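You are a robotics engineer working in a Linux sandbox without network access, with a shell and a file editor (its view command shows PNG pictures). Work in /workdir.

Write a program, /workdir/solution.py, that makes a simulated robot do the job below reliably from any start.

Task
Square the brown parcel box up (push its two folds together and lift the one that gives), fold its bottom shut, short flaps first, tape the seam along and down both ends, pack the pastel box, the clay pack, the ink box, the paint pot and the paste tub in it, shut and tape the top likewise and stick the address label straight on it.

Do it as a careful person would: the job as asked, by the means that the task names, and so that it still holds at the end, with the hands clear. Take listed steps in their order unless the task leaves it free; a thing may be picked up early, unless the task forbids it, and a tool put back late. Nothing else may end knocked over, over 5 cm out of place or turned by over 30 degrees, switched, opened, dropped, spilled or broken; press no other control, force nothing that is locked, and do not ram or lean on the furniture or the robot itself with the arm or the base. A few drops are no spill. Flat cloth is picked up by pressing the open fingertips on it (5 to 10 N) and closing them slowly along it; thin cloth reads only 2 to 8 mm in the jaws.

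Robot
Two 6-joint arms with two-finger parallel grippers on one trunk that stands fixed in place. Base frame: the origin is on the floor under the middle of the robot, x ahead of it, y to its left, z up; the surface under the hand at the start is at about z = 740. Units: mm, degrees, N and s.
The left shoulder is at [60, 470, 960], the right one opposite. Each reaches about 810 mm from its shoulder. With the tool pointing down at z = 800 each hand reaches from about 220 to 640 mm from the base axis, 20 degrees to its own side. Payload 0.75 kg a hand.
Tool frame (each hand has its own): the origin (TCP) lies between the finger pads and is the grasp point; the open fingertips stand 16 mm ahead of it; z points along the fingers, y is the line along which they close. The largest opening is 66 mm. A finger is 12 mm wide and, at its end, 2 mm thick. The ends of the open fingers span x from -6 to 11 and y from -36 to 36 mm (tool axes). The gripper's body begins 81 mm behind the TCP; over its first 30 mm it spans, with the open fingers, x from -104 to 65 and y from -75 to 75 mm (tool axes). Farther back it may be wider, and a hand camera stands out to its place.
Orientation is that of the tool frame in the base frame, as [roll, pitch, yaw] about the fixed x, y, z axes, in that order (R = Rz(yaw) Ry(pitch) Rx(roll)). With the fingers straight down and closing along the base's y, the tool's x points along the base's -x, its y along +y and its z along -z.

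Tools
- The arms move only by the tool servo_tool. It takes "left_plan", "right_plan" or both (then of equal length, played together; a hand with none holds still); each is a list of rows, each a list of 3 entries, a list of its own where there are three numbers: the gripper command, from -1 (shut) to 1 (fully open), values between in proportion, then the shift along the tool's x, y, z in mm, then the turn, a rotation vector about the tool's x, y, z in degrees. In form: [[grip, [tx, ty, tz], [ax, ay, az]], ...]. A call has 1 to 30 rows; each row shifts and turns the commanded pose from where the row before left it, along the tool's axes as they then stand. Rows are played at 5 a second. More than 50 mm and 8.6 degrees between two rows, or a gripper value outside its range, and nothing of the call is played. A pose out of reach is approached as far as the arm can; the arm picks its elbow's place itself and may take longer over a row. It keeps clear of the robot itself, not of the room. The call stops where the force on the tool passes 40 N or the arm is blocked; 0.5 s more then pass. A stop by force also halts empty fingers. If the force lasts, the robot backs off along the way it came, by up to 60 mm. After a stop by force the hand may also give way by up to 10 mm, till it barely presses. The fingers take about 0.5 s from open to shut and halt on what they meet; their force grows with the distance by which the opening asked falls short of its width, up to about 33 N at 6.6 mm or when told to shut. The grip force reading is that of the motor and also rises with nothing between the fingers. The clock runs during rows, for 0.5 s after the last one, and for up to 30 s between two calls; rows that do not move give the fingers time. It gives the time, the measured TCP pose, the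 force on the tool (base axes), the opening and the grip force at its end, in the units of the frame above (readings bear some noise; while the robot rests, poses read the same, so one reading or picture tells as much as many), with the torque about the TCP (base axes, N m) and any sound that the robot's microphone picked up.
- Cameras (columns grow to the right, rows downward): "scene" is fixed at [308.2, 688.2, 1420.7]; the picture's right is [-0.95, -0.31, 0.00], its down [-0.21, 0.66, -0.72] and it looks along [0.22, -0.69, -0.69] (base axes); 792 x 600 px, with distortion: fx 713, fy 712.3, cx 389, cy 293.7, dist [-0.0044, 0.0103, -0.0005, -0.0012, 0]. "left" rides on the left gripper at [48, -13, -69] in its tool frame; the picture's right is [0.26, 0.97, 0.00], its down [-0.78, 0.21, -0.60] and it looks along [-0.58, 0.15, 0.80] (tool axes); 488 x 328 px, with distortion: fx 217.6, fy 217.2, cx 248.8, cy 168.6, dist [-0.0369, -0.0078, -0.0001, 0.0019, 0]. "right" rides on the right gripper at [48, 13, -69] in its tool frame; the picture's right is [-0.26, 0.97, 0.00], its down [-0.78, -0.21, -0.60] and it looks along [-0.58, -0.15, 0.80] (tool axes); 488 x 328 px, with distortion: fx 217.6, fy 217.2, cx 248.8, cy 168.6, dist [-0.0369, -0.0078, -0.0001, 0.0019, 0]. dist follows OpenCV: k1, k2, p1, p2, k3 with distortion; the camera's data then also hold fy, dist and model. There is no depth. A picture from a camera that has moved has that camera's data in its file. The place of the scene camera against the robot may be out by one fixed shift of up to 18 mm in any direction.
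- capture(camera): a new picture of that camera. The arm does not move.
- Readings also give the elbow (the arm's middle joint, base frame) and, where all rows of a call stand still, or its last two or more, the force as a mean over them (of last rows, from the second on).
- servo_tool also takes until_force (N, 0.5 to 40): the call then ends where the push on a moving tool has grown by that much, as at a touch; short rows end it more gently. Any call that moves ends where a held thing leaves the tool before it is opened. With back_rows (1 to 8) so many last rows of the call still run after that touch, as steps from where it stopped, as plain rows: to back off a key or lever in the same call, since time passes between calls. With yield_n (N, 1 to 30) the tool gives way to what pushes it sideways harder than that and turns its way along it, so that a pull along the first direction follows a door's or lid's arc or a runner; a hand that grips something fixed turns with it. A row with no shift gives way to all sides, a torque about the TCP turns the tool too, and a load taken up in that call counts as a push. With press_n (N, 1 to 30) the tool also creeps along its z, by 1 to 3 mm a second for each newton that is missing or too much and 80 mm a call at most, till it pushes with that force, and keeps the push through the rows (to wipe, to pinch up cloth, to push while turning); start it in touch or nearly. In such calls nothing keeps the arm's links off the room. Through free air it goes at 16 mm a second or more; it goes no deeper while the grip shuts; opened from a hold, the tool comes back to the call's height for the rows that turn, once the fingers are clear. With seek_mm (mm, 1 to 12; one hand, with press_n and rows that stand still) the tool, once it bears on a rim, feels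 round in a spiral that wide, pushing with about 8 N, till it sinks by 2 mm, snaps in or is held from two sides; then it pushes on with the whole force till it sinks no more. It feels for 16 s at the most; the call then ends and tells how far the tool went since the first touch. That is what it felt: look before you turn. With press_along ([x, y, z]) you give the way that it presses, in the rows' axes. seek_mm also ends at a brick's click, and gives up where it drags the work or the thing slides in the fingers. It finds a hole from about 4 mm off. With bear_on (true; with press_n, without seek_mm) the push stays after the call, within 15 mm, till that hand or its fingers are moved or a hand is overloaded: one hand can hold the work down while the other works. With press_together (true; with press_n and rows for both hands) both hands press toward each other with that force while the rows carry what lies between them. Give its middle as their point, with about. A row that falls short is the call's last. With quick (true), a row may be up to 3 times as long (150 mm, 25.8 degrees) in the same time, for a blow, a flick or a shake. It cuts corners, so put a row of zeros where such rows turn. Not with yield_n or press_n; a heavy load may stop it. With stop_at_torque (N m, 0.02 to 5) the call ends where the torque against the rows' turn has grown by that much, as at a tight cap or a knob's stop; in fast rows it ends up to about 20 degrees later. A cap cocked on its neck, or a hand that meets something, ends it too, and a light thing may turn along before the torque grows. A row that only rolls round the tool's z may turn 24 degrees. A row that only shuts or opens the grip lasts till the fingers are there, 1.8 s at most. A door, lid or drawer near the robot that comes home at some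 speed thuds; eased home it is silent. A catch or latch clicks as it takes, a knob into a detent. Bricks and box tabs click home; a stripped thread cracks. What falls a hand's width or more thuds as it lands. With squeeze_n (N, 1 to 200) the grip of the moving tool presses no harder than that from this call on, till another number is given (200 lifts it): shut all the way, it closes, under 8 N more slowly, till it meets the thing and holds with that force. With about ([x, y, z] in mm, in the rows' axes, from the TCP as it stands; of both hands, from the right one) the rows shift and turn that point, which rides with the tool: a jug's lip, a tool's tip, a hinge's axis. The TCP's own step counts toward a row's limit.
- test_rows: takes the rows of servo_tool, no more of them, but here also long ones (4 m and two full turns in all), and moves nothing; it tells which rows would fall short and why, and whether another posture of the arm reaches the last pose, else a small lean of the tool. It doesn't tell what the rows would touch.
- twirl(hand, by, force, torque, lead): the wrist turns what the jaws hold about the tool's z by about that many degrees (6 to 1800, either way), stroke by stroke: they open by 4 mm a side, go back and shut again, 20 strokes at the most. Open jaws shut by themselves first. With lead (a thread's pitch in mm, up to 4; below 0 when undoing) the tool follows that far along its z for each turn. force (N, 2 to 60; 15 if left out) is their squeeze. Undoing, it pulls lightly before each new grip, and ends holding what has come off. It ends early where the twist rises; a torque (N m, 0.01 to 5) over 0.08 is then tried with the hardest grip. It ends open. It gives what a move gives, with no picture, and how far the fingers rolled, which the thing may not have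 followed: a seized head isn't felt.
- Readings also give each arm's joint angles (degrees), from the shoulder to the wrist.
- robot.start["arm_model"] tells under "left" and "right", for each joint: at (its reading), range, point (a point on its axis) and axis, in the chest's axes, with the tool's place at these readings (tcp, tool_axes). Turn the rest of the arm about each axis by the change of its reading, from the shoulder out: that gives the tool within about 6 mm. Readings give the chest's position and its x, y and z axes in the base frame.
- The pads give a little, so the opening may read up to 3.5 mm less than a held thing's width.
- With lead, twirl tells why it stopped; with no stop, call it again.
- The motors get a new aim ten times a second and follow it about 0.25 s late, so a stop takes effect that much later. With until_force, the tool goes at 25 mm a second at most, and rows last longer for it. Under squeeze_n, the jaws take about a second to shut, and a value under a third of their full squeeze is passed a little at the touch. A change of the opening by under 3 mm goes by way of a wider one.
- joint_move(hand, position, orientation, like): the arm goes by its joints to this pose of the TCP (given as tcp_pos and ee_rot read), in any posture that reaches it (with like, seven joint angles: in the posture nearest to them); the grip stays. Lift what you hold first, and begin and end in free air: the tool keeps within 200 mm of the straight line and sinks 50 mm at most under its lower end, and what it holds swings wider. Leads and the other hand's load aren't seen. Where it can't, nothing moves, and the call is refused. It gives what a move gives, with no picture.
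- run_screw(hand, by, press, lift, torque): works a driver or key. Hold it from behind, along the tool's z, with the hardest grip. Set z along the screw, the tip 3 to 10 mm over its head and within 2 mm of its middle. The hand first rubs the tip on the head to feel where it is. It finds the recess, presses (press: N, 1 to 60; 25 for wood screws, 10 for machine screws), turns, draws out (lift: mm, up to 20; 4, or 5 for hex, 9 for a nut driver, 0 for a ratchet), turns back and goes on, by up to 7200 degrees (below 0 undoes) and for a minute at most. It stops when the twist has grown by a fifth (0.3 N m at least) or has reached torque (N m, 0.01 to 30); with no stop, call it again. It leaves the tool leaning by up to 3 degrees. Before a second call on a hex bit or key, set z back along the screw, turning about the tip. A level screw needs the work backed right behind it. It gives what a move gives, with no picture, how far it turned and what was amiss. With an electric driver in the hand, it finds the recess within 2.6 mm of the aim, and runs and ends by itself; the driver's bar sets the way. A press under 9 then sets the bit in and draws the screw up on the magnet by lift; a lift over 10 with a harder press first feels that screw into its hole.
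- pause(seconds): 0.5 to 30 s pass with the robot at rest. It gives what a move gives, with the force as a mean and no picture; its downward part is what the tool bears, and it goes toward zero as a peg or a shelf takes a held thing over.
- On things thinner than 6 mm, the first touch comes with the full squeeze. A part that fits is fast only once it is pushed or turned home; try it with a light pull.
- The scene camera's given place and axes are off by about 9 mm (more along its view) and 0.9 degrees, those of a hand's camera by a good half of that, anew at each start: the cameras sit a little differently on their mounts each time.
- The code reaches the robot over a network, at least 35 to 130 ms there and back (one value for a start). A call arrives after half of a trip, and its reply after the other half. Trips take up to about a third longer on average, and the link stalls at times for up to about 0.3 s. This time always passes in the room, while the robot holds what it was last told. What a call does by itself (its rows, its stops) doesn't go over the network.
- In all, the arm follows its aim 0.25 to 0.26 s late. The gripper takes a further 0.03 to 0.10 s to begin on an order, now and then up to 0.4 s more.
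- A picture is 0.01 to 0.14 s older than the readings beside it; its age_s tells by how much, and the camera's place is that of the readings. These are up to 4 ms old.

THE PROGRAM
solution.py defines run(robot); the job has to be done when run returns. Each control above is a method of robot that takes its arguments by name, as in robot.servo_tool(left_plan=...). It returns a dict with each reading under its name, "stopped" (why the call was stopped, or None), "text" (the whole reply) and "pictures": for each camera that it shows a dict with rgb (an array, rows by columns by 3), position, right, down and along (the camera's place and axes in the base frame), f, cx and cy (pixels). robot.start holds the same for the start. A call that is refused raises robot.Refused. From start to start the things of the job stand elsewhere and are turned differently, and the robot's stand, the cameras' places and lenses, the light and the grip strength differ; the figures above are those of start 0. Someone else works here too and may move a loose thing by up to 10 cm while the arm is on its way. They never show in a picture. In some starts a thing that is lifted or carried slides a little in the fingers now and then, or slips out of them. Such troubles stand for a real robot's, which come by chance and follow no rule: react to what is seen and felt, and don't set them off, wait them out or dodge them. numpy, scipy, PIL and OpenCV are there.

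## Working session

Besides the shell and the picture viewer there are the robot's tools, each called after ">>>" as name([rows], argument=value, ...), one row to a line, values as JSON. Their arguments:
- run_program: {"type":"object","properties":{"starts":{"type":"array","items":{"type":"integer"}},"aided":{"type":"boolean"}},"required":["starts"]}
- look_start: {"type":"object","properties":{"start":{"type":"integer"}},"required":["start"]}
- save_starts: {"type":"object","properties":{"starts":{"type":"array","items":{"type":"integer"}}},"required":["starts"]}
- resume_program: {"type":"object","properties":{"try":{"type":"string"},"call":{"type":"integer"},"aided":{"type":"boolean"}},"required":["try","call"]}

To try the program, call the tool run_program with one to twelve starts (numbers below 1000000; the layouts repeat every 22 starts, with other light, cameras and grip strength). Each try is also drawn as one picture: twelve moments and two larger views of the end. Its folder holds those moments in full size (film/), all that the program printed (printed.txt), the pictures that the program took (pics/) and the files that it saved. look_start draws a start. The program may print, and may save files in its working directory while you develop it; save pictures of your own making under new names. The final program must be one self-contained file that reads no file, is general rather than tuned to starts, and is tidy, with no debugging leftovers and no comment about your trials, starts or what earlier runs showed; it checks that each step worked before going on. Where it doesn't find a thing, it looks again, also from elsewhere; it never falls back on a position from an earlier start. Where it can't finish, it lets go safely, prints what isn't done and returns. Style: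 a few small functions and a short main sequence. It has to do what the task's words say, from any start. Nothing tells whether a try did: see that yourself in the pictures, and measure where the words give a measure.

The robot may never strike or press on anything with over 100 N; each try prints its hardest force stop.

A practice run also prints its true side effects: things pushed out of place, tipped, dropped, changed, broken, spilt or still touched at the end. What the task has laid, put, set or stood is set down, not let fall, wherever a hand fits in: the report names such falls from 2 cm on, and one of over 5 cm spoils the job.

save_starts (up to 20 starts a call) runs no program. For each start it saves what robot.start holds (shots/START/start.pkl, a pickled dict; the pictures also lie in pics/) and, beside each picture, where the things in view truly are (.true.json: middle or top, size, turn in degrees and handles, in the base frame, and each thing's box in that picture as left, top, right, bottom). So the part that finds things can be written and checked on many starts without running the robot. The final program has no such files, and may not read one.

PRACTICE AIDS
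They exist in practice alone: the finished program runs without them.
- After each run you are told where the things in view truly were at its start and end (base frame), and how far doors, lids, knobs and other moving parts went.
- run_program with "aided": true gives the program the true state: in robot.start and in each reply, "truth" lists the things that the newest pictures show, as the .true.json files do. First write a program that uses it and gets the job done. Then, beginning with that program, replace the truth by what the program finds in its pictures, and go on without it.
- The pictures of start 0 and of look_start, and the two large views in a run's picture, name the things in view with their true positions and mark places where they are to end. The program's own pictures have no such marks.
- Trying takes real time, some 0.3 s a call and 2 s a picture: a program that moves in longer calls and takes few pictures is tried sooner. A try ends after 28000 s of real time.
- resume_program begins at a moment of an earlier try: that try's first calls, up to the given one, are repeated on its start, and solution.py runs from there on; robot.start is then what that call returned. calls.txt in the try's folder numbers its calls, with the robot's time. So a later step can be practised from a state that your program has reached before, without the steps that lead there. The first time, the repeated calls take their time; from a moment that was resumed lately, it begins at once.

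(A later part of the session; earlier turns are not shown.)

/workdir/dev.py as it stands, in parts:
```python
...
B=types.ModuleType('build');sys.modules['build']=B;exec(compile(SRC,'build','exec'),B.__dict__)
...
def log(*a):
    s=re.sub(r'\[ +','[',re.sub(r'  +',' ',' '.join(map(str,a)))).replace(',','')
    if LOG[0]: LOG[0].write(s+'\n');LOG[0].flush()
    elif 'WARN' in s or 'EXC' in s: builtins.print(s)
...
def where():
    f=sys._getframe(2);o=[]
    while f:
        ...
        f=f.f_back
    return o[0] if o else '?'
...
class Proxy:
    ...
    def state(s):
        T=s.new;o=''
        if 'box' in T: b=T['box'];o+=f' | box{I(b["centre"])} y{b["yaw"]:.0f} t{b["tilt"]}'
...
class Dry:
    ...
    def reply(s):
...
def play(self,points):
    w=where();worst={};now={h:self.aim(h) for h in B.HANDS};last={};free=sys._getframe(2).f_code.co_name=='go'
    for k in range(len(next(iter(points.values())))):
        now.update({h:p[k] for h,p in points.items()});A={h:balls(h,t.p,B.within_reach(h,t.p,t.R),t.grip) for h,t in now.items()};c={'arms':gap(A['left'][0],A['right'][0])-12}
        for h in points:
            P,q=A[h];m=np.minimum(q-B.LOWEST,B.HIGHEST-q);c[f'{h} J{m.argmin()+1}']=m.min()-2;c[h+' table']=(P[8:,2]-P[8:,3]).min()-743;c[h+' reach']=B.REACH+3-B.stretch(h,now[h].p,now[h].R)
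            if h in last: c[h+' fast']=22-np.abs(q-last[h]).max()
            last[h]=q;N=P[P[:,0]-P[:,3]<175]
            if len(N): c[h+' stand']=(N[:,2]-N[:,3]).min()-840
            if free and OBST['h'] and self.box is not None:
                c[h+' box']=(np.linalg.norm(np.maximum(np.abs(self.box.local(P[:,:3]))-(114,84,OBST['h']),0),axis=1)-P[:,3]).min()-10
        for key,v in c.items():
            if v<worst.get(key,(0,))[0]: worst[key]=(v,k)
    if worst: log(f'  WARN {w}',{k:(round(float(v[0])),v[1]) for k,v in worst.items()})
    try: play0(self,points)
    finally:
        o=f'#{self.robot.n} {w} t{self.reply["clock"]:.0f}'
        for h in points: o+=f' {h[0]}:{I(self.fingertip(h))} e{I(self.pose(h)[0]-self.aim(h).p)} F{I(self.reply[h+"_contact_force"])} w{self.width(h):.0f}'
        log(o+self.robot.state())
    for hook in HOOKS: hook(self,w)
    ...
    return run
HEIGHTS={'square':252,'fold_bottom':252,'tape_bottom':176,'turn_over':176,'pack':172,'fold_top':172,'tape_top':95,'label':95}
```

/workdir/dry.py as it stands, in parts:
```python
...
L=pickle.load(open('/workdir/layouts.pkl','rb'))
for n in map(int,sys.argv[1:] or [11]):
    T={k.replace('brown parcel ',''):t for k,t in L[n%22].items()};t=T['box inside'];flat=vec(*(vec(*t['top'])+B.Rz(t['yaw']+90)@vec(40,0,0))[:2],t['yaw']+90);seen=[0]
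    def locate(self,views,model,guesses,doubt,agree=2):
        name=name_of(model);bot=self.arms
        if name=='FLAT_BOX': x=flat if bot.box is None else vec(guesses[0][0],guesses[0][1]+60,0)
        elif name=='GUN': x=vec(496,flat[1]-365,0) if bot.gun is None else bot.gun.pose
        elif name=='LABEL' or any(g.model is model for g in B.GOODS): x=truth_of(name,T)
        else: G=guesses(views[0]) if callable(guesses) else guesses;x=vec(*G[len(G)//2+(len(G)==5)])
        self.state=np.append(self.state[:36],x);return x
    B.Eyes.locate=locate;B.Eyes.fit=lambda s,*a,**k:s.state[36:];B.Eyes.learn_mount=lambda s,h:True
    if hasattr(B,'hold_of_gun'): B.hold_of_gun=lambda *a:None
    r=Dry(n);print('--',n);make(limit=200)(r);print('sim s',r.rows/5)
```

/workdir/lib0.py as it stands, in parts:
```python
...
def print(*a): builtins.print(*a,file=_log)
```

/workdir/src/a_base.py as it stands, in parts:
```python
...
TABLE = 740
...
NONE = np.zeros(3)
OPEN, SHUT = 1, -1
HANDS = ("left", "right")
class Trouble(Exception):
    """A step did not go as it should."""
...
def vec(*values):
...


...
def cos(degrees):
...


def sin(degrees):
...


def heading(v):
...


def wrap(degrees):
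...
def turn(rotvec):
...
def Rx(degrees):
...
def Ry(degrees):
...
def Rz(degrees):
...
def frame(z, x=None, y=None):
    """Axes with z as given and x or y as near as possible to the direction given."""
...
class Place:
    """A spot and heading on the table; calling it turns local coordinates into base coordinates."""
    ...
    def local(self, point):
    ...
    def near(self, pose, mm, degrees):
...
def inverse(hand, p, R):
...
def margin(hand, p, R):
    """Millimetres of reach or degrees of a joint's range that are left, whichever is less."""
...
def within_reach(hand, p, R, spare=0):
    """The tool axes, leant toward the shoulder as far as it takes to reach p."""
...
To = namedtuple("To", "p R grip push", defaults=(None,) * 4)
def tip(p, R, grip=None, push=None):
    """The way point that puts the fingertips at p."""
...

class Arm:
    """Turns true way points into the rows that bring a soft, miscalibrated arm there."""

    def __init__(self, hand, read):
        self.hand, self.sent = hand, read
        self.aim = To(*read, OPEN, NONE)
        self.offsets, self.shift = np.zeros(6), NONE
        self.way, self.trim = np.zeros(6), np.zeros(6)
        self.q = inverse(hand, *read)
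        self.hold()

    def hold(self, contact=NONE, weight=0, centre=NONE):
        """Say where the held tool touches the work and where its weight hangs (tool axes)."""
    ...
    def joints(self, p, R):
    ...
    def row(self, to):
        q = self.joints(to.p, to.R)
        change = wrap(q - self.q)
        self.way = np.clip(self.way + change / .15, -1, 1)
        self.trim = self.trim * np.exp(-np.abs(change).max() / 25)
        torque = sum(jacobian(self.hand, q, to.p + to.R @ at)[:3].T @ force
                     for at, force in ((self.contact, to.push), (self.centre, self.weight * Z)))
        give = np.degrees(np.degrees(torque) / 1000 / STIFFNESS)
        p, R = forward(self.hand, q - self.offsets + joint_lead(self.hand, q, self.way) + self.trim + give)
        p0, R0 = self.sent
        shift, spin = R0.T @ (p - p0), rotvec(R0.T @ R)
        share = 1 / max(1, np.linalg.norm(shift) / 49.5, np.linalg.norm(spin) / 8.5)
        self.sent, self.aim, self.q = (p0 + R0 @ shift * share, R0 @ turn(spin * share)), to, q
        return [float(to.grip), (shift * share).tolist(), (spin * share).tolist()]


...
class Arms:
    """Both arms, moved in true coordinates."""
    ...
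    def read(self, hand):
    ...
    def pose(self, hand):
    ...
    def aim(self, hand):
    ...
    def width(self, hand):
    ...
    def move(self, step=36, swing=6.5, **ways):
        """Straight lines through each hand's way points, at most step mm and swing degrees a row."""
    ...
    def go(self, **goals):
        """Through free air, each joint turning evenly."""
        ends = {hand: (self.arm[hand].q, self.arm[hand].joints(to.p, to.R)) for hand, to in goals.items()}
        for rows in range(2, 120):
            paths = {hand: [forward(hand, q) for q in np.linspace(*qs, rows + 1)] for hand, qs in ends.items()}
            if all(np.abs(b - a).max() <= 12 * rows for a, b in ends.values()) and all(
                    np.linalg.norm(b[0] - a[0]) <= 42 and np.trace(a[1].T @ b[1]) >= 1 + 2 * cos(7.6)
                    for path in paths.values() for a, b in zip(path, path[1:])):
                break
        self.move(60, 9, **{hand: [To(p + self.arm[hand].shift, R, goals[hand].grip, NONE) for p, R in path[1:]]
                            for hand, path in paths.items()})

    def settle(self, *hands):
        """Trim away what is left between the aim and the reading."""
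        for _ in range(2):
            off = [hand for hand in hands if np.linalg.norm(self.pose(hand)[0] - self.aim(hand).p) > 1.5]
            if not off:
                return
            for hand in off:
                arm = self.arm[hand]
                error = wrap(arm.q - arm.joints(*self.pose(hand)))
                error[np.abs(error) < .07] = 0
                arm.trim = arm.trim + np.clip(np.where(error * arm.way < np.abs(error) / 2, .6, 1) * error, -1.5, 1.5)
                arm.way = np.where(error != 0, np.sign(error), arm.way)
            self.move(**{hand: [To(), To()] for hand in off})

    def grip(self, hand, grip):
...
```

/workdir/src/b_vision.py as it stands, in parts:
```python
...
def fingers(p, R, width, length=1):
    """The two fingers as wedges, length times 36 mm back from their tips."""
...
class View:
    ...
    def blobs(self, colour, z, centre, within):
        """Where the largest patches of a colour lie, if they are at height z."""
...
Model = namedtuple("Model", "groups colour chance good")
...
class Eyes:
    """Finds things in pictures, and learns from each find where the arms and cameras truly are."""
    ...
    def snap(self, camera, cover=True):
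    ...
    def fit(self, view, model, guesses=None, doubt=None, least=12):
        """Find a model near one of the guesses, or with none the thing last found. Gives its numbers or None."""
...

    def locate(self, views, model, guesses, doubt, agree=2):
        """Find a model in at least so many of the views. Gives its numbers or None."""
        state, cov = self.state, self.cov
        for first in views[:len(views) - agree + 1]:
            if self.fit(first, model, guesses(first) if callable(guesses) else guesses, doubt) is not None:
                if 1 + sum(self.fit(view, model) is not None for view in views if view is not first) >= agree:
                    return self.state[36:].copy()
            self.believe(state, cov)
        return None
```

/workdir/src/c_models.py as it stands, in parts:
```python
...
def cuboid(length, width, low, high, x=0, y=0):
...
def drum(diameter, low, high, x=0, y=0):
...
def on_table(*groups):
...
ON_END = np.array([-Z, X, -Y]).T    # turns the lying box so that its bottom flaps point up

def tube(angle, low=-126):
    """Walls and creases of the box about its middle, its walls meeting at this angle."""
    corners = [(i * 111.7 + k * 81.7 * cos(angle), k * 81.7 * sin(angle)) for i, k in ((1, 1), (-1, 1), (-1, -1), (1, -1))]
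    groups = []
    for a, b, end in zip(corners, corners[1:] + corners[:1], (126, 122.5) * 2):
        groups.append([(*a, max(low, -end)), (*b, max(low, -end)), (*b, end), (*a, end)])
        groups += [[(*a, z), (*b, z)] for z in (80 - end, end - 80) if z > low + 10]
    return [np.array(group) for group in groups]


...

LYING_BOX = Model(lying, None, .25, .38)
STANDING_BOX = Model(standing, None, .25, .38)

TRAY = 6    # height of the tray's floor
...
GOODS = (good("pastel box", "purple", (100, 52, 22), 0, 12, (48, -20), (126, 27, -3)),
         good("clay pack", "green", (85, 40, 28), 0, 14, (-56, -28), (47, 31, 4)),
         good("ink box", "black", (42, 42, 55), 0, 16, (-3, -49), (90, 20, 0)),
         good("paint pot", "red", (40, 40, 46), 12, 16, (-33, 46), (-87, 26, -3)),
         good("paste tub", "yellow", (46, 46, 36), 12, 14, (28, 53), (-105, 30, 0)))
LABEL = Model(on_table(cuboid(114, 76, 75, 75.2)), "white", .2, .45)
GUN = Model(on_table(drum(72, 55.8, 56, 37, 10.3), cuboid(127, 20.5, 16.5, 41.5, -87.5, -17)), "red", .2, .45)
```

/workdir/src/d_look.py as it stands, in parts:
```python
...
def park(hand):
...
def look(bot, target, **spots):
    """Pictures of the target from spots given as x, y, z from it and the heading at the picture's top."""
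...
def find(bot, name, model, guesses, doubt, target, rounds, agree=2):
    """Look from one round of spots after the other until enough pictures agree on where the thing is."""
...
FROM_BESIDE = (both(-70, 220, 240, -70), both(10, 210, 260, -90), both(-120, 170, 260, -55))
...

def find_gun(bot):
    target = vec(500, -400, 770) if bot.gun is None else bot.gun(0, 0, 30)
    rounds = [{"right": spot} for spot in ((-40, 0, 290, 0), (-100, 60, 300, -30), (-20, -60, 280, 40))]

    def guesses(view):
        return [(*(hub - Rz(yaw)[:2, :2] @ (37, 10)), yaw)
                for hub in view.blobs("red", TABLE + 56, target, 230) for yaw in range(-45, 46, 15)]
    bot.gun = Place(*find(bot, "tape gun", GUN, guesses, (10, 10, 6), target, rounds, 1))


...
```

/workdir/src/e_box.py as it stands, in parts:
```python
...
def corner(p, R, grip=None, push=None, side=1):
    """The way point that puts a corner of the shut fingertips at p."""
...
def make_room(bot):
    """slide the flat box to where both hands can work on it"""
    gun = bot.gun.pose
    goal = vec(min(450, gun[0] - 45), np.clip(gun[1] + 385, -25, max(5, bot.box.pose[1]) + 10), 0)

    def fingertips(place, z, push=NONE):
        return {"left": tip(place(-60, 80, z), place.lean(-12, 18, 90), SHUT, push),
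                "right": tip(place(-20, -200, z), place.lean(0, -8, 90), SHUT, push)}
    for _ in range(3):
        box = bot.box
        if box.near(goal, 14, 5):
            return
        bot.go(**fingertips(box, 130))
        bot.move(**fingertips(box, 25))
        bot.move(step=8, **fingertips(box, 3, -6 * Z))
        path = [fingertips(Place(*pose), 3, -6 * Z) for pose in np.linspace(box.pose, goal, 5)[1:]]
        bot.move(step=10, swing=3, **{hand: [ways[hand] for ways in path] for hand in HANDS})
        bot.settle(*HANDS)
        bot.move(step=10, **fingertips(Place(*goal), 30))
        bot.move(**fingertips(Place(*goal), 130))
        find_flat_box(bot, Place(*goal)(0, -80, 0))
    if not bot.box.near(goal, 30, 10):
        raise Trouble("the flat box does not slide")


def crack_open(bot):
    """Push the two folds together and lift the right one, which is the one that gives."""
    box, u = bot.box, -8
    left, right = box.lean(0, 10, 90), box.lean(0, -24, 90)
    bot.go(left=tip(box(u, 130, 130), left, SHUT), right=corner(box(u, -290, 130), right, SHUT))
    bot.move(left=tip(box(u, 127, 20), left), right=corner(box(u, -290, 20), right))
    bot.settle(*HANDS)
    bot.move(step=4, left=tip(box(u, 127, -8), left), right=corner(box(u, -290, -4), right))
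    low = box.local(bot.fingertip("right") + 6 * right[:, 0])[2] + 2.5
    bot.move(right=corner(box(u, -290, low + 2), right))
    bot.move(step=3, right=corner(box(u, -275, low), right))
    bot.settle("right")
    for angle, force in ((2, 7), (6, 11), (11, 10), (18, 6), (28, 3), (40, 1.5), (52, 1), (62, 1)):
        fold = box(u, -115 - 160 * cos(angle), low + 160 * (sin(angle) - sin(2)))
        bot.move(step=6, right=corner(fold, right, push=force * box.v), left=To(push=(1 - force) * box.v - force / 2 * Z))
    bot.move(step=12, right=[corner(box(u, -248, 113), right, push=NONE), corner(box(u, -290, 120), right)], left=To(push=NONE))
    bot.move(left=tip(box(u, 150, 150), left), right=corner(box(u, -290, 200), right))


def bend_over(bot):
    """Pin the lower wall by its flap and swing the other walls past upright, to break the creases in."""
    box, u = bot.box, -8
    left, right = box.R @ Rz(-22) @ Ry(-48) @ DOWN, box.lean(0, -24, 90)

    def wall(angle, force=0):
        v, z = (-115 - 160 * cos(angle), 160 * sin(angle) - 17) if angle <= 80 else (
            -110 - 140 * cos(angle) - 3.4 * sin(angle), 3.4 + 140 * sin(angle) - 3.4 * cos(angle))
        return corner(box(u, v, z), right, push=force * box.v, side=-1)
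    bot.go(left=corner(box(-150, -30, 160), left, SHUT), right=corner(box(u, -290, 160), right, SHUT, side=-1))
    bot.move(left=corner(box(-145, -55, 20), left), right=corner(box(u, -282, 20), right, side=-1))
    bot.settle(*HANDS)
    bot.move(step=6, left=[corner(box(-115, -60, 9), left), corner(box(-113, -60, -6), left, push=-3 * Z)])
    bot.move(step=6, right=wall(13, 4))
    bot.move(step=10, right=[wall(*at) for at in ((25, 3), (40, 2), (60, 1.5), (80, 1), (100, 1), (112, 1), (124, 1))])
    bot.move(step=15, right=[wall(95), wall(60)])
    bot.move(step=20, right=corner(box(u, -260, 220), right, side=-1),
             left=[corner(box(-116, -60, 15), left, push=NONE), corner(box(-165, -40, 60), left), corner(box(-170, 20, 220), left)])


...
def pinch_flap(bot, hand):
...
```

```bash
cd /workdir; for s in 0 7 9 12 14 15 20 21; do python - <<E
import re,numpy as np
t=open('runs/082_start$s/log.txt').read()
o='$s'
for h in 'lr':
    E=np.array([list(map(int,m.split())) for l in t.split('\n') if re.search('look:|survey|stand_up:[78]|bend_over:9',l) for m in re.findall(h+r':\[[^\]]*\] e\[([^\]]*)\]',l)])
    o+=f' {h} {E.mean(0).round(1)} sd {E.std(0).round(1)} n{len(E)}'
print(o)
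E
done; grep -n "def lead\|def sag\|LEAD\|\.13" lib1.py | head; grep -n "def move\|def go\|def settle" -A1 lib1.py | head -12
```

```text
0 l [1.1 1.2 7.3] sd [1.1 0.9 1.6] n18 r [0. 1. 6.] sd [0.8 1.2 1.6] n20
7 l [1.3 1.2 6.8] sd [1.  0.7 1.1] n10 r [-0.2  0.9  5.4] sd [0.4 0.7 1.4] n11
9 l [0.5 0.3 7.2] sd [1.  1.1 2. ] n6 r [0.6 1.4 6.1] sd [0.5 0.9 1.6] n7
12 l [ 0.9  2.6 -3.4] sd [0.8 0.8 1.4] n12 r [-0.3  1.2  5.7] sd [1.  1.2 1.1] n13
14 l [1.1 0.3 6.3] sd [1.2 0.8 1.3] n15 r [-0.1  0.8  6.9] sd [0.7 1.6 1.7] n17
15 l [ 0.3 -0.2  7.9] sd [0.9 0.8 1.3] n12 r [0.1 1.2 6.4] sd [0.9 1.7 1.2] n13
20 l [0.5 0.2 5.3] sd [0.8 0.4 0.9] n6 r [0.7 1.1 6.1] sd [0.7 0.6 2.3] n7
21 l [ 0.4 -0.2  6.6] sd [1.3 0.7 1.8] n18 r [ 0.4 -0.   5.9] sd [0.9 1.2 1.2] n20
14:def lead(h,q,way):
16:    sag=V(0,.13*g2+.1,.33,.45*g4,0,0);fr=V(.11,.28+.065*abs(g2),.42,.2,.22,.2)
77:    def move(s,left=None,right=None,step=36,turn=6.5,**kw):
78-        ways={h:(w if isinstance(w,list) else [w]) for h,w in(('left',left),('right',right)) if w is not None}
--
117:    def go(s,**tg):
118-        Q={h:(s.A[h].q,ik(h,t[0],t[1])) for h,t in tg.items()}
--
157:    def settle(s,*hands,tol=1.2,n=3):
158-        for i in range(n):
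```

```bash
cd /workdir; python - <<'E'
import re
def sub(f,a,b):
    s=open(f).read();assert a in s,(f,a);open(f,'w').write(s.replace(a,b))
f='src/a_base.py'
sub(f,"self.way, self.trim = np.zeros(6), np.zeros(6)","self.way, self.trim, self.sag = np.zeros(6), np.zeros(6), np.zeros(6)")
sub(f,"self.way) + self.trim + give)","self.way) + self.trim + self.sag + give)")
sub(f,"""                            for hand, path in paths.items()})
""","""                            for hand, path in paths.items()})
        for hand in goals:
            self.arm[hand].sag += .3 * np.clip(self.lag(hand), -1, 1)

    def lag(self, hand):
        return wrap(self.arm[hand].q - self.arm[hand].joints(*self.pose(hand)))
""")
sub(f,"""                arm = self.arm[hand]
                error = wrap(arm.q - arm.joints(*self.pose(hand)))
""","""                arm, error = self.arm[hand], self.lag(hand)
""")
sub(f,'''"""Through free air, each joint turning evenly."""''','''"""Through free air, each joint turning evenly; how far the arm then lags teaches how it sags."""''')
f='src/e_box.py'
sub(f,"""    goal = vec(min(450, gun[0] - 45), np.clip(gun[1] + 385, -25, max(5, bot.box.pose[1]) + 10), 0)
""","""    goal = vec(465, np.clip(gun[1] + 385, -25, max(5, bot.box.pose[1]) + 10), -np.clip((505 - gun[0]) / 5, 0, 15))
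""")
sub(f,"place.lean(-12, 18, 90), SHUT","place.lean(-12, 18, 50), SHUT")
sub(f,"""        bot.settle(*HANDS)
        bot.move(step=10, **fingertips(Place(*goal), 30))
""","""        for _ in range(2):
            bot.move(step=6, **{hand: To(bot.aim(hand).p + (path[-1][hand].p - bot.pose(hand)[0]) * (.7, .7, 0)) for hand in HANDS})
        bot.move(step=10, **{hand: To(bot.pose(hand)[0] + 25 * Z, push=NONE) for hand in HANDS})
""")
sub(f,"box.near(goal, 14, 5)","box.near(goal, 13, 5)")
sub(f,"left, right = box.lean(0, 10, 90), box.lean(0, -24, 90)","left, right = box.lean(0, 10, 90), box.lean(0, -24, 90)")
sub(f,"corner(box(-150, -30, 160), left, SHUT)","corner(box(-135, -30, 200), left, SHUT)")
sub(f,"left=corner(box(-145, -55, 20), left)","left=corner(box(-137, -55, 20), left)")
sub(f,"corner(box(-165, -40, 60), left), corner(box(-170, 20, 220), left)","corner(box(-160, -40, 60), left), corner(box(-165, 20, 220), left)")
f='src/c_models.py'
sub(f,"""LYING_BOX = Model(lying, None, .25, .38)
STANDING_BOX = Model(standing, None, .25, .38)
""",'''def lid(z, *seams):
    """The shut flaps, and lines along them."""
    return [cuboid(226, 166, z, z)[[0, 2, 6, 4]], *([(-113, v, z), (113, v, z)] for v in seams)]


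BOTTOM, TOP = 176, 95       # heights of the shut flaps: standing on its open top, and shut all round
LYING_BOX = Model(lying, None, .25, .38)
STANDING_BOX = Model(standing, None, .25, .38)
UPTURNED_BOX = Model(on_table(*(126 * Z - group for group in tube(90, -48)), *lid(BOTTOM, -24, 24)), None, .25, .38)
OPEN_BOX = Model(on_table(*(group + 48 * Z for group in tube(90, -48))), None, .25, .38)
PARCEL = Model(on_table(*(group + 48 * Z for group in tube(90, -48, 46) if len(group) == 4), *lid(TOP, -24, 24)), None, .25, .38)
''')
sub(f,"def tube(angle, low=-126):","def tube(angle, low=-126, high=126):")
sub(f,"groups.append([(*a, max(low, -end)), (*b, max(low, -end)), (*b, end), (*a, end)])","groups.append([(*a, max(low, -end)), (*b, max(low, -end)), (*b, min(high, end)), (*a, min(high, end))])")
sub(f,"if z > low + 10]","if low + 10 < z < high - 10]")
sub(f," for group in tube(90, -48, 46) if len(group) == 4)"," for group in tube(90, -48, 46))")
f='src/d_look.py'
sub(f,"def find_gun(bot):",'''def find_box(bot, model, height):
    """Look again for the squared box."""
    bot.box = Place(*find(bot, "box", model, [bot.box.pose], (16, 16, 5), bot.box(0, 0, height - 30), FROM_BESIDE))


def find_gun(bot):''')
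E
cat > src/f_tape.py <<'E'


# ---------------------------------------------------------------- folding the flaps

def on_flap(half, hinge, angle, r, off):
    """Distance from the box's middle, and height, of a point on the outer face of a flap folded in by angle."""
    return half - r * sin(angle) + (3.4 + off) * cos(angle), hinge + r * cos(angle) + (3.4 + off) * sin(angle) - 7


def fold_short_flaps(bot, top):
    """Crease both short flaps well past level; the left hand stays on the near one."""
    box = bot.box
    left, right = box.lean(-49, -8, -12), box.lean(22, -22, 90)

    def flaps(angle, force=0, r=56, off=0):
        u, z = on_flap(110, top - 8, angle, r, off)
        return {"left": tip(box(-u, -8, z), left, SHUT, force * box.R @ vec(cos(angle), .045, -sin(angle))),
                "right": tip(box(u, 4, z), right, SHUT, force * box.R @ vec(-cos(angle), -.045, -sin(angle)))}
    bot.go(left=tip(box(-160, -10, top + 131), left, SHUT), right=tip(box(138, 0, top + 106), right, SHUT))
    bot.move(**flaps(0, off=18))
    bot.move(step=8, **together(flaps(0), *(flaps(angle, 3.5) for angle in (12, 35, 60, 85, 112 if top == BOTTOM else 106))))
    bot.move(right=[flaps(85, 2)["right"], flaps(60)["right"], tip(box(60, -12, top + 71), right)], left=flaps(103, 3.5, 46)["left"])


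def fold_long_flaps(bot, top):
    """Fold the long flaps over the short ones, and end with the left fingers holding them down astride the seam."""
    box, hinge = bot.box, top - 4
    astride, left, right = box.lean(0, -3, 90), box.lean(-25, 15, 0), box.lean(15, -35, 90)

    def held_flap(angle, back=0, grip=None, push=None):
        T, z = box.R @ Rx(angle), vec(sin(68), 0, -cos(68))
        return To(box(-91, 80, hinge - 5) + T @ (vec(0, 1.7, 54) - back * z), T @ frame(z, x=-Z), grip, push)

    def right_flap(angle, force=0, u=10, off=0):
        v, z = on_flap(80, hinge, angle, 58, off)
        return tip(box(u, -v, z), right, SHUT, force * box.R @ vec(0, cos(angle), -sin(angle)))

    def outer_pad(v, z, u=-40, push=None):
        return tip(box(u, v, z) - 25 * np.sign(left[:, 1] @ box.v) * left[:, 1], left, .5, push)

    def left_flap(angle, force=0, off=0):
        return outer_pad(*on_flap(80, hinge, angle, 58, off), push=force * box.R @ vec(0, -cos(angle), -sin(angle)))
    bot.move(right=tip(box(16, -12, hinge + 60), astride, OPEN))
    bot.settle("right")
    bot.move(step=8, right=[tip(box(u, -12, hinge + z), astride, push=-force * Z)
                            for u, z, force in ((15, 35, 0), (8, 15, 2), (4, -8, 3), (1, -28, 5))])
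    start = bot.aim("left").p
    bot.move(left=[To(start + box.R @ vec(-45, 0, 45), push=NONE), To(start + box.R @ vec(-135, 0, 115))])
    bot.move(left=held_flap(0, 70, .6))
    bot.move(left=held_flap(0))
    pinch_flap(bot, "left")
    bot.move(swing=4, left=[held_flap(0, push=-5 * Z), *(held_flap(angle, push=-7 * Z - 2 * box.v) for angle in (25, 58))])
    bot.move(right=[tip(box(0, -15, hinge + 15), astride, push=NONE), tip(box(10, -20, hinge + 105), astride)])
    bot.move(left=held_flap(62, push=-9 * Z), right=[tip(box(10, -110, hinge + 105), right, SHUT), right_flap(0, off=18)])
    stages = ((0, 0), (12, 4), (35, 4.5), (60, 4.5), (80, 4.5))
    bot.move(step=8, right=[*(right_flap(*stage) for stage in stages), right_flap(92, 8, 30)],
             left=[To(push=-9 * Z - .7 * force * cos(angle) * box.v) for angle, force in stages])
    bot.move(left=held_flap(52, push=NONE))
    bot.grip("left", -.5)
    bot.move(left=[held_flap(42, 50), To(box(-150, 60, hinge + 120)), outer_pad(75, hinge + 100, -50), left_flap(30, off=15)])
    bot.move(step=8, left=[left_flap(*stage) for stage in ((35, 0), (55, 3), (75, 4.5), (92, 6))])
    bot.move(left=tip(box(-40, 0, hinge - 4), box.lean(-25, 0, 0), push=-10 * Z))
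    bot.move(right=[tip(box(50, -60, hinge + 70), right, push=NONE), tip(box(60, -130, hinge + 130), right)])


def find_seam(bot, top):
    """The left camera looks along the seam that its fingers hold shut."""
    found = bot.eyes.fit(bot.eyes.snap("left"), Model(on_table(*lid(top, 0)), None, .25, .3), [bot.box.pose], (8, 8, 3))
    if found is None:
        raise Trouble("the long flaps do not meet")
    bot.box = Place(*found)


# ---------------------------------------------------------------- taping

def gun_axes(swing):
    """The gun's axes in the tool's, its nose swung down between the fingers by so much."""
    return np.array([[cos(swing), 0, sin(swing)], [0, -1, 0], [sin(swing), 0, -cos(swing)]])


HANDLE = vec(-46, -17, 24)      # where the gun is gripped, as it lies
ROLLER = vec(206, -29, 12)      # from there to its roller


def take_gun(bot):
    """Lift the lying gun by its handle, so that it comes to hang with its roller down."""
    for _ in range(3):
        find_gun(bot)
        gun = bot.gun
        bot.go(right=To(gun(*HANDLE + (-25, 0, 170)), gun.R @ gun_axes(15), OPEN))
        bot.move(right=To(gun(*HANDLE + (-15, 0, 110)), gun.R @ gun_axes(-5)))
        bot.settle("right")
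        found = bot.eyes.fit(bot.eyes.snap("right"), GUN, [gun.pose], (5, 5, 2.5), 8)
        if found is None:
            continue
        gun = bot.gun = Place(*found)
        bot.move(step=12, right=[To(gun(*HANDLE + (-5, 0, 60)), gun.R @ gun_axes(5)), To(gun(*HANDLE))])
        bot.settle("right")
        bot.grip("right", SHUT)
        if 17 < bot.width("right") < 27:
            break
        bot.grip("right", OPEN)
        bot.move(right=To(gun(*HANDLE + (-20, 0, 160))))
    else:
        raise Trouble("I cannot get hold of the tape gun")
    bot.move(step=15, right=[To(gun(*HANDLE + (120 - 120 * cos(a), 0, 200 * sin(a)))) for a in (15, 30, 45, 60, 70)])
    bot.move(right=[To(gun(*HANDLE + 256 * Z)), To(R=gun.R @ gun_axes(25))])


def return_gun(bot):
    gun, spot = bot.gun, HANDLE - 8 * X
    bot.go(right=To(gun(*spot + (20, 0, 240)), gun.R @ gun_axes(15)))
    bot.move(right=To(gun(*spot + (30, 0, 135))))
    bot.arm["right"].hold()
    bot.move(step=10, right=[To(gun(*spot + (200 - 200 * cos(a), 0, 3 + 200 * sin(a)))) for a in (30, 20, 10, 0)])
    bot.grip("right", OPEN)
    bot.move(right=[To(gun(*spot + (-15, 0, 66))), To(gun(*spot + (-30, 0, 200)))])


class Roller:
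    """The gun in the right hand, steered by its roller: u along the seam, z over the flaps, and its backward lean."""

    def __init__(self, bot, top):
        self.bot, self.top, self.lead = bot, top, NONE
        self.sits(47, 0, 0)

    def sits(self, swing, along, aside):
        self.seat, self.axes, self.arm = vec(swing, along, aside), gun_axes(swing), ROLLER + (along, 0, aside)
        self.bot.arm["right"].hold(self.axes @ self.arm, 2.2, self.axes @ vec(90, 10, 0))

    def at(self):
        p, R = self.bot.pose("right")
        return self.bot.box.local(p + R @ self.axes @ self.arm) - self.top * Z

    def to(self, u, z, lean, push=NONE, v=0):
        box = self.bot.box
        R = box.R @ Ry(-lean) @ ON_END
        return To(box(*self.lead + (u, v, self.top + z)) - R @ self.arm, R @ self.axes, None, box.R @ push)

    def roll(self, u, z, lean, push=NONE, step=6, **left):
        """Go on under a push, which takes the place of u or z, and make up for the lag across it."""
        free = push == 0
        goal, self.lead = np.where(free, (u, 0, z), self.at()), self.lead * free
        self.bot.move(step=step, swing=3, right=self.to(goal[0], goal[2], lean, push), **left)
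        self.lead = np.clip(self.lead + (goal - self.at()) * free * (.3, .6, .6), -20, 20)


def hold_of_gun(bot, roller):
    """Measure how the gun sits in the fingers, from the tape on its roller."""
    p, R = bot.pose("right")

    def tape(swing, along, aside):
        span = np.vstack([drum(28, -24, 24), cuboid(1, 1, -24, 24, -50, 55)]) + ROLLER + (along, 0, aside)
        return [p + span @ (R @ gun_axes(swing)).T]
    found = bot.eyes.fit(bot.eyes.snap("left"), Model(tape, "orange", .2, .3), [roller.seat], (5, 7, 4), 5)
    if found is None:
        raise Trouble("I cannot see the tape on the gun's roller")
    roller.sits(*found)


def up_the_far_end(bot, roller):
    """Stick the tape's end low on the far wall and roll up over the edge."""
    roller.roll(140, -46, -6, step=15)
    roller.roll(125, -46, -6)
    roller.roll(112, -46, -6, left=To(push=2 * bot.box.u - 12 * Z))
    roller.lead = roller.lead - 4 * Y
    for z in (-46, -46, -34, -22):
        roller.roll(0, z, -6, -3.5 * X, step=4)
    wall = roller.at()[0]
    for z in range(-12, 30, 4):
        bot.move(right=roller.to(wall - 24, z, -6))
        if roller.at()[0] < wall - 12:
            break
    u, _, z = roller.at()
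    bot.move(step=4, right=roller.to(min(u, wall - 24), z - 12, -6), left=To(push=-12 * Z))


def along_the_seam(bot, roller):
    """Roll along the seam, the left hand stepping aside half way, until the roller drops over the near edge."""
    box, top, start = bot.box, roller.top, roller.at()[0]
    roller.lead = vec(0, 4, 0)
    for share, lean in ((0, -6), (.3, -3), (.65, 1), (1, 3)):
        roller.roll(start + (42 - start) * share, 0, lean, -7 * Z)
    aside = box.lean(-10, 40, -100)
    bot.move(left=[To(box(-60, 0, top + 54), push=NONE), tip(box(-30, 50, top + 39), aside, 0)])
    bot.move(step=10, left=tip(box(-30, 48, top - 8), aside, push=-10 * Z))
    for u in (10, -20, -50, -80):
        roller.roll(u, 0, 8, -7 * Z)
    level = roller.at()[2]
    for u in range(-88, -150, -8):
        bot.move(right=roller.to(u, level, 12))
        if roller.at()[2] < level - 5:
            break
    return level


def down_the_near_end(bot, roller, level):
    """Lean the gun back, roll down the near wall, and tip the blade into the tape."""
    box, edge, roller.lead = bot.box, roller.at()[0], NONE
    bot.move(step=5, swing=4, right=[roller.to(edge - 3, level - 8, 12), roller.to(edge - 8, level - 8, 52)])
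    for _ in range(2):
        roller.roll(edge - 8, level - 26, 56)
    roller.roll(edge + 10, level - 26, 56, left=To(push=-10 * Z - 2 * box.u))
    for z in (26, 26, 38, 48):
        roller.roll(0, level - z, 56, 3.5 * X, step=4)
    for lean in (50, 44, 38, 32, 26):
        bot.heard = ""
        roller.roll(0, level - 48, lean, 3 * X)
        if "snap" in bot.heard:
            break
    roller.lead = NONE
    bot.move(step=6, right=roller.to(roller.at()[0] - 20, level - 48, lean), left=To(push=-10 * Z))
    bot.move(right=[roller.to(-155, -35, 20), roller.to(-155, 40, 0, v=-40), roller.to(0, 70, 0, v=-150)],
             left=[To(box(-30, 70, roller.top + 40), push=NONE), To(vec(330, 280, 1000))])


def tape_seam(bot, top):
    find_seam(bot, top)
    take_gun(bot)
    roller = Roller(bot, top)
    bot.go(right=roller.to(170, 70, -8, v=-50))
    for _ in range(2):
        roller.roll(140, 24, 0, step=30)
        hold_of_gun(bot, roller)
    up_the_far_end(bot, roller)
    down_the_near_end(bot, roller, along_the_seam(bot, roller))
    return_gun(bot)


def fold_bottom(bot):
    """fold the bottom shut"""
    fold_short_flaps(bot, BOTTOM)
    fold_long_flaps(bot, BOTTOM)


def tape_bottom(bot):
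    """tape the bottom"""
    tape_seam(bot, BOTTOM)
    find_box(bot, UPTURNED_BOX, BOTTOM)


def fold_top(bot):
    """fold the top shut"""
    fold_short_flaps(bot, TOP)
    fold_long_flaps(bot, TOP)


def tape_top(bot):
    """tape the top"""
    tape_seam(bot, TOP)
    find_box(bot, PARCEL, TOP)
E
cat > src/g_pack.py <<'E'


# ---------------------------------------------------------------- moving the box

PACKING, SHUTTING = Place(382, 26, -25), Place(408, -22, -32)


def between_hands(place, u, z, roll, pitch=40, off=0, force=0):
    """The open left fingers and the shut right ones on opposite long walls; the left ones steer the box's roll."""
    left = place.R @ frame(vec(0, -cos(pitch), -sin(pitch)), x=Z) @ Rz(roll)
    right = Rz(-8) @ frame(vec(0, cos(35), -sin(35)), x=Z)
    return {"left": tip(place(u, 83.4 + off + 6 * sin(pitch), z), left, OPEN, force * (Z / 16 - place.v)),
            "right": tip(place(u, -86.4 - off, z), right, SHUT, force * (Z / 16 + place.v))}


def clasp(bot, u, z, roll, force):
    box = bot.box
    bot.go(**between_hands(box, u, 190, roll, off=45))
    bot.move(**between_hands(box, u, z, roll, off=15))
    bot.settle(*HANDS)
    bot.move(step=5, **together(between_hands(box, u, z, roll), between_hands(box, u, z, roll, force=force)))


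def unclasp(bot, place, u, z):
    bot.move(step=8, **between_hands(place, u, z, 180, off=25))
    bot.move(**between_hands(place, u, 230, 180, off=60))
    bot.box = place
    find_box(bot, OPEN_BOX, BOTTOM)


def slide_box(bot, goal):
    for _ in range(3):
        if bot.box.near(goal.pose, 14, 5):
            return
        clasp(bot, 0, 55, 180, 6)
        bot.move(step=10, **between_hands(goal, 0, 55, 180, force=6))
        unclasp(bot, goal, 0, 55)
    raise Trouble("the box does not slide")


def turn_over(bot):
    """turn the box over"""
    air = Place(425, -25, -28)
    clasp(bot, -35, 100, 0, 8)
    bot.move(step=15, swing=4, **together(between_hands(bot.box, -35, 160, 0, force=8), between_hands(air, 0, 175, 0, 0, force=8)))
    bot.move(swing=7.6, **together(*(between_hands(air, 0, 175, roll, 0, force=8) for roll in range(15, 181, 15))))
    bot.move(step=15, swing=4, **between_hands(PACKING, 35, 125, 180, force=8))
    bot.move(step=8, **between_hands(PACKING, 35, 61, 180, force=8))
    unclasp(bot, PACKING, 35, 61)
    slide_box(bot, PACKING)


# ---------------------------------------------------------------- packing

UPRIGHT = np.diag([1., -1, -1])
OVER_GOODS = [{"left": spot} for spot in ((-60, 0, 290, 0), (-110, 70, 250, -40), (-110, -50, 250, 30))]


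def spot_good(bot, good, views, target):
    def guesses(view):
        return [(*spot, yaw) for spot in view.blobs(good.model.colour, TABLE + TRAY + good.size[2], target, 280)
                for yaw in range(0, good.symmetry, 15)]
    found = bot.eyes.locate(views, good.model, guesses, (12, 12, 6), 1, 8)
    return None if found is None else Place(*found)


def find_goods(bot, wanted, goods):
    """Where those of the goods stand that can be seen, looking until the wanted one is among them."""
    target = vec(520, 310, TABLE + 30)
    for spots in OVER_GOODS:
        views = look(bot, target, **spots)
        places = {good.name: spot_good(bot, good, views, target) for good in goods}
        if places[wanted.name] is not None:
            return {name: place for name, place in places.items() if place is not None}
    raise Trouble(f"I cannot find the {wanted.name}")


def grip_on(good, place, R):
    return place(0, 0, TRAY + good.size[2] - good.depth) - 14 * R[:, 2]


def choose_grip(good, places, packed):
    """The tool axes that reach the good with least roll, clear of the others, and turn least on the way to the box."""
    place, options = places[good.name], []
    others = [places[other.name](0, 0, TRAY + other.size[2]) for other in GOODS if other.name in places and other is not good]
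    for k in range(0, 360, good.symmetry):
        for roll in range(-30, 31, 6):
            R = Rz(place.yaw + k) @ Rx(roll) @ Ry(good.tool[1]) @ UPRIGHT
            p = grip_on(good, place, R)
            if min(margin("left", p, R), margin("left", p - 80 * R[:, 2], R), margin("left", p + 100 * Z, R)) > 6:
                parts = p + np.array([(52, -13, -60), (0, 36, 10), (0, -36, 10)]) @ R.T
                room = min((max(np.hypot(*(part - top)[:2]) - 35, part[2] - top[2]) for part in parts for top in others), default=20)
                options.append((abs(roll) + abs(inverse("left", p, R)[5] - packed) / 30 - min(room, 20), k, roll))
    if not options:
        raise Trouble(f"the {good.name} is out of reach")
    return min(options)[1:]


def pick_good(bot, good, goods, packed):
    """Grip a good after a close second look; tells whether it is in the fingers."""
    places = find_goods(bot, good, goods)
    place, (k, roll) = places[good.name], choose_grip(good, places, packed)
    R = Rz(place.yaw + k) @ Rx(roll) @ Ry(good.tool[1]) @ UPRIGHT
    p = grip_on(good, place, R)
    bot.go(left=To(p - 80 * R[:, 2] + 90 * Z, R, OPEN))
    bot.move(left=To(p - 80 * R[:, 2]))
    bot.settle("left")
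    found = bot.eyes.fit(bot.eyes.snap("left"), good.model, [place.pose], (6, 6, 3), 8)
    if found is not None:
        R = Rz(found[2] - place.yaw) @ R
        p = grip_on(good, Place(*found), R)
        bot.move(step=15, left=[To(p - 55 * R[:, 2], R), To(p)])
        bot.settle("left")
        bot.grip("left", SHUT)
        if not holds(bot, good):
            bot.grip("left", OPEN)
    bot.move(left=[To(bot.aim("left").p + 40 * Z), To(p + 205 * Z, within_reach("left", p + 205 * Z, R, 10))])
    return holds(bot, good)


def holds(bot, good):
    return -6 < bot.width("left") - good.size[1] < 4


def pack_good(bot, good, goods):
    box, (yaw, pitch, roll) = bot.box, good.tool
    R = box.R @ Rz(yaw) @ Rx(roll) @ Ry(pitch) @ UPRIGHT

    def over(share, z):
        p = box(share * good.spot[0], share * good.spot[1], 5 + z + good.size[2] - good.depth) - 14 * R[:, 2]
        return To(p, within_reach("left", p, R, 5))
    if not any(pick_good(bot, good, goods, inverse("left", *over(1, 60)[:2])[5]) for _ in range(4)):
        raise Trouble(f"I cannot get hold of the {good.name}")
    bot.go(left=over(.6, 192))
    bot.settle("left")
    bot.move(step=15, left=[over(.6, 140), over(.8, 100), over(.9, 60), over(1, 20)])
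    bot.move(step=6, left=over(1, 0))
    bot.grip("left", min(1, (good.size[1] + 12) / 33 - 1))
    bot.move(step=15, left=[over(.97, 40), over(.9, 60), over(.75, 100), over(.6, 140), over(.6, 185)])


def pack(bot):
    """pack the goods"""
    bot.go(right=park("right"))
    for k, good in enumerate(GOODS):
        pack_good(bot, good, GOODS[k:])


def to_shutting(bot):
    """slide"""
    find_box(bot, OPEN_BOX, BOTTOM)
    slide_box(bot, SHUTTING)
E
cat > src/h_label.py <<'E'


# ---------------------------------------------------------------- the label

def find_label(bot):
    target = vec(670, -230, TABLE + 75)

    def guesses(view):
        return [(*spot, yaw) for spot in view.blobs("white", target[2], target, 230) for yaw in range(-45, 46, 15)]
    rounds = [{"right": spot} for spot in ((-110, -20, 230, 0), (-130, 60, 200, -20), (-100, -100, 200, 30))]
    return Place(*find(bot, "label", LABEL, guesses, (12, 12, 6), target, rounds, 1))


def level_grip(yaw, pitch):
    return Rz(yaw) @ frame(vec(cos(pitch), 0, -sin(pitch)), y=-Z)


def take_label(bot):
    """Pinch the label's free end and peel it off the feeder. Gives the angle between hand and label."""
    label = find_label(bot)
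    path = ((-117, 0, 120), (-102, 0, 83), (-56, 0, 80), (-72, 0, 87), (-107, 0, 100), (-167, 0, 135), (-180, 0, 215))
    skew = max(range(-24, 1, 4), key=lambda skew: skew / 20 + min(14, *(
        margin("right", label(*point), level_grip(label.yaw + skew, 20)) for point in path)))
    R = level_grip(label.yaw + skew, 20)
    bot.go(right=To(label(-150, 0, 220), R, -.3))
    bot.move(right=[To(label(*point)) for point in path[:2]])
    bot.settle("right")
    bot.move(step=8, right=To(label(*path[2])))
    bot.settle("right")
    bot.grip("right", SHUT)
    bot.move(step=6, right=[To(label(*point)) for point in path[3:5]])
    bot.move(step=15, right=[To(label(*point)) for point in path[5:]])
    return skew


def stick_label(bot, skew):
    """Let the far end of the label down on the lid, pin it with the left hand, and wipe it on."""
    box, v = bot.box, -39
    finger = box.lean(-20, 38, 60)

    def hand(u, z):
        return To(box(u, v, TOP + z), level_grip(box.yaw + skew, 25))

    def wipe(u, z=-4):
        return tip(box(u, v, TOP + z), finger, SHUT, -4 * Z * (z < 0))
    bot.go(right=hand(-45, 110))
    bot.move(step=10, right=hand(-33, 80))
    bot.settle("right")
    bot.go(left=tip(box(20, 50, TOP + 90), finger, SHUT))
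    bot.move(step=5, right=[hand(-35, 60), hand(-46, 40)])
    bot.move(left=wipe(42, 25))
    bot.move(step=6, left=wipe(42))
    bot.move(step=5, right=hand(-56, 16))
    bot.move(step=8, left=wipe(2))
    bot.grip("right", -.6)
    bot.move(step=5, right=[hand(-70, 14), hand(-100, 22)])
    bot.move(right=To(box(-110, v - 40, TOP + 110)))
    bot.move(step=8, left=wipe(-50))
    bot.move(left=wipe(-50, 70))


def label(bot):
    """stick the label on"""
    bot.go(left=park("left"))
    stick_label(bot, take_label(bot))
    bot.go(left=park("left"), right=park("right"))
E
cat > src/z_main.py <<'E'


STEPS = (survey, make_room, open_box, open_box2, stand, square, fold_bottom, tape_bottom, turn_over, pack, to_shutting, fold_top, tape_top, label)
E
python - <<'E'
def sub(f,a,b):
    s=open(f).read();assert a in s,(f,a);open(f,'w').write(s.replace(a,b))
sub('/workdir/src/a_base.py',"class Arm:\n",'''def together(*stages):
    """Stages that each give a way point for both hands, as each hand's way."""
    return {hand: [stage[hand] for stage in stages] for hand in HANDS}


class Arm:
''')
sub('/workdir/src/e_box.py',"**{hand: [ways[hand] for ways in path] for hand in HANDS})","**together(*path))")
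sub('/workdir/src/b_vision.py',"def locate(self, views, model, guesses, doubt, agree=2):","def locate(self, views, model, guesses, doubt, agree=2, least=12):")
sub('/workdir/src/b_vision.py',"else guesses, doubt) is not None","else guesses, doubt, least) is not None")
sub('/workdir/dry.py',"agree=2):","agree=2,least=0):")
sub('/workdir/dry.py',"B.Eyes.fit=lambda s,*a,**k:s.state[36:]","B.Eyes.fit=lambda s,v,m,g=None,*a,**k:s.state[36:] if g is None else g[0]")
sub('/workdir/dry.py',"    if hasattr","    B.holds=lambda b,g:True;w0=B.Arms.width;B.Arms.width=lambda s,h:22 if sys._getframe(1).f_code.co_name=='take_gun' else s.reply[h+'_width']\n    if hasattr")
sub('/workdir/dry.py',"x=flat if bot.box is None else vec(guesses[0][0],guesses[0][1]+60,0)","x=flat if bot.box is None else sys._getframe(3).f_locals['goal']")
sub('/workdir/dry.py',"x=vec(496,flat[1]-365,0)","x=vec(GX.get(n,496),flat[1]-365,0)")
sub('/workdir/dry.py',"for n in map","GX={15:459,12:470,9:559}\nfor n in map")
sub('/workdir/dev.py',"'pack':172,","'pack':172,'to_shutting':172,")
sub('/workdir/dev.py',"    finally:\n","    except B.Trouble:\n        log('  TEXT',self.reply['text'][:400].replace('\\n',' / '));raise\n    finally:\n")
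E
timeout 500 python dry.py 11 9 15
```

```text
-- 11
 WARN fold_long_flaps:24 {'left fast': (-1 4)}
 WARN label:4 {'arms': (-33 1)}
DONE 21s
sim s 729.3
-- 9
 WARN fold_long_flaps:24 {'left fast': (-1 4)}
 WARN take_gun:5 {'right J6': (-3 14)}
 WARN take_gun:6 {'right J6': (-4 3)}
 WARN take_gun:12 {'right J6': (-4 0)}
 WARN take_gun:14 {'right J6': (-4 0)}
 WARN take_gun:21 {'right J6': (-5 16)}
 WARN take_gun:22 {'right J6': (-4 0)}
 WARN return_gun:2 {'right J6': (-4 18)}
 WARN return_gun:3 {'right J6': (-4 0)}
 WARN return_gun:5 {'right J6': (-3 0)}
 WARN return_gun:6 {'right J6': (-2 0)}
 WARN return_gun:7 {'right J6': (-3 5)}
 WARN take_gun:5 {'right J6': (-3 14)}
 WARN take_gun:6 {'right J6': (-4 3)}
 WARN take_gun:12 {'right J6': (-4 0)}
 WARN take_gun:14 {'right J6': (-4 0)}
 WARN take_gun:21 {'right J6': (-5 16)}
 WARN take_gun:22 {'right J6': (-4 0)}
 WARN return_gun:2 {'right J6': (-4 18)}
 WARN return_gun:3 {'right J6': (-4 0)}
 WARN return_gun:5 {'right J6': (-3 0)}
 WARN return_gun:6 {'right J6': (-2 0)}
 WARN return_gun:7 {'right J6': (-3 5)}
 WARN label:4 {'arms': (-33 1)}
DONE 22s
sim s 749.8
-- 15
 WARN fold_long_flaps:24 {'left fast': (-1 4)}
 WARN take_gun:6 {'right J6': (-1 3)}
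 WARN take_gun:12 {'right J6': (-1 0)}
 WARN take_gun:21 {'right J6': (-2 16)}
 WARN take_gun:22 {'right J6': (-1 0)}
 WARN take_gun:6 {'right J6': (-1 3)}
 WARN take_gun:12 {'right J6': (-1 0)}
 WARN take_gun:21 {'right J6': (-2 16)}
 WARN take_gun:22 {'right J6': (-1 0)}
 WARN label:4 {'arms': (-33 1)}
DONE 21s
sim s 734.0
```

```bash
cd /workdir; cat > e.py <<'E'
def sub(f,a,b,n=None):
    f=f if '/' in f or f.endswith('.py') else next(__import__('glob').iglob(f'/workdir/src/{f}_*.py'))
    s=open(f).read();assert a in s,(f,a);open(f,'w').write(s.replace(a,b))
def cut(f,a,z,b):
    """replace from a up to (not including) z"""
    f=f if '/' in f or f.endswith('.py') else next(__import__('glob').iglob(f'/workdir/src/{f}_*.py'))
    s=open(f).read();i=s.index(a);j=s.index(z,i+1) if z else len(s);open(f,'w').write(s[:i]+b+s[j:])
E
python - <<'E'
from e import *
cut('f','HANDLE = vec','class Roller','''ROLLER = vec(206, -29, 12)      # from the grip on the gun's handle to its roller


def gun_handle(gun):
    """Where the lying gun is gripped, and at which heading: its own, as far as the wrist can turn."""
    p = gun(-46, -17, 0)
    return Place(*p[:2], min(gun.yaw, heading(p - SHOULDER["right"]) - 9))


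def take_gun(bot):
    """Lift the lying gun by its handle, so that it comes to hang with its roller down."""
    for _ in range(3):
        find_gun(bot)
        handle = gun_handle(bot.gun)
        bot.go(right=To(handle(-25, 0, 195), handle.R @ gun_axes(15), OPEN))
        bot.move(right=To(handle(-15, 0, 135), handle.R @ gun_axes(-5)))
        bot.settle("right")
        found = bot.eyes.fit(bot.eyes.snap("right"), GUN, [bot.gun.pose], (5, 5, 2.5), 8)
        if found is None:
            continue
        bot.gun = Place(*found)
        handle = gun_handle(bot.gun)
        bot.move(step=12, right=[To(handle(-5, 0, 85), handle.R @ gun_axes(5)), To(handle(0, 0, 24))])
        bot.settle("right")
        bot.grip("right", SHUT)
        if 17 < bot.width("right") < 27:
            break
        bot.grip("right", OPEN)
        bot.move(right=To(handle(-20, 0, 185)))
    else:
        raise Trouble("I cannot get hold of the tape gun")
    bot.move(step=15, right=[To(handle(120 - 120 * cos(a), 0, 24 + 200 * sin(a))) for a in (15, 30, 45, 60, 70)])
    bot.move(right=[To(handle(0, 0, 280)), To(R=handle.R @ gun_axes(25))])


def return_gun(bot):
    handle = gun_handle(bot.gun)
    bot.go(right=To(handle(12, 0, 264), handle.R @ gun_axes(15)))
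    bot.move(right=To(handle(22, 0, 159)))
    bot.arm["right"].hold()
    bot.move(step=10, right=[To(handle(192 - 200 * cos(a), 0, 27 + 200 * sin(a))) for a in (30, 20, 10, 0)])
    bot.grip("right", OPEN)
    bot.move(right=[To(handle(-23, 0, 90)), To(handle(-38, 0, 225))])


''')
sub('h','''    bot.go(left=park("left"), right=park("right"))''','''    bot.go(right=park("right"))
    bot.go(left=park("left"))''')
E
timeout 500 python dry.py 7 20 17 3 | uniq
```

```text
-- 7
 WARN fold_long_flaps:24 {'left fast': (-1 4)}
 WARN label:4 {'arms': (-8 2)}
DONE 22s
sim s 736.2
-- 20
 WARN fold_long_flaps:24 {'left fast': (-1 4)}
 WARN stick_label:14 {'right J2': (-2 9)}
 WARN stick_label:17 {'right J2': (-6 5)}
 WARN stick_label:19 {'right J2': (-6 0)}
 WARN stick_label:20 {'right J2': (-7 3) 'right reach': (-10 9)}
 WARN stick_label:21 {'right J2': (-3 0)}
 WARN label:4 {'arms': (-35 1)}
DONE 20s
sim s 715.6
-- 17
 WARN fold_long_flaps:24 {'left fast': (-1 4)}
 WARN label:4 {'arms': (-8 2)}
DONE 19s
sim s 741.6
-- 3
 WARN fold_long_flaps:24 {'left fast': (-1 4)}
 WARN label:4 {'arms': (-8 2)}
DONE 22s
sim s 739.7
```

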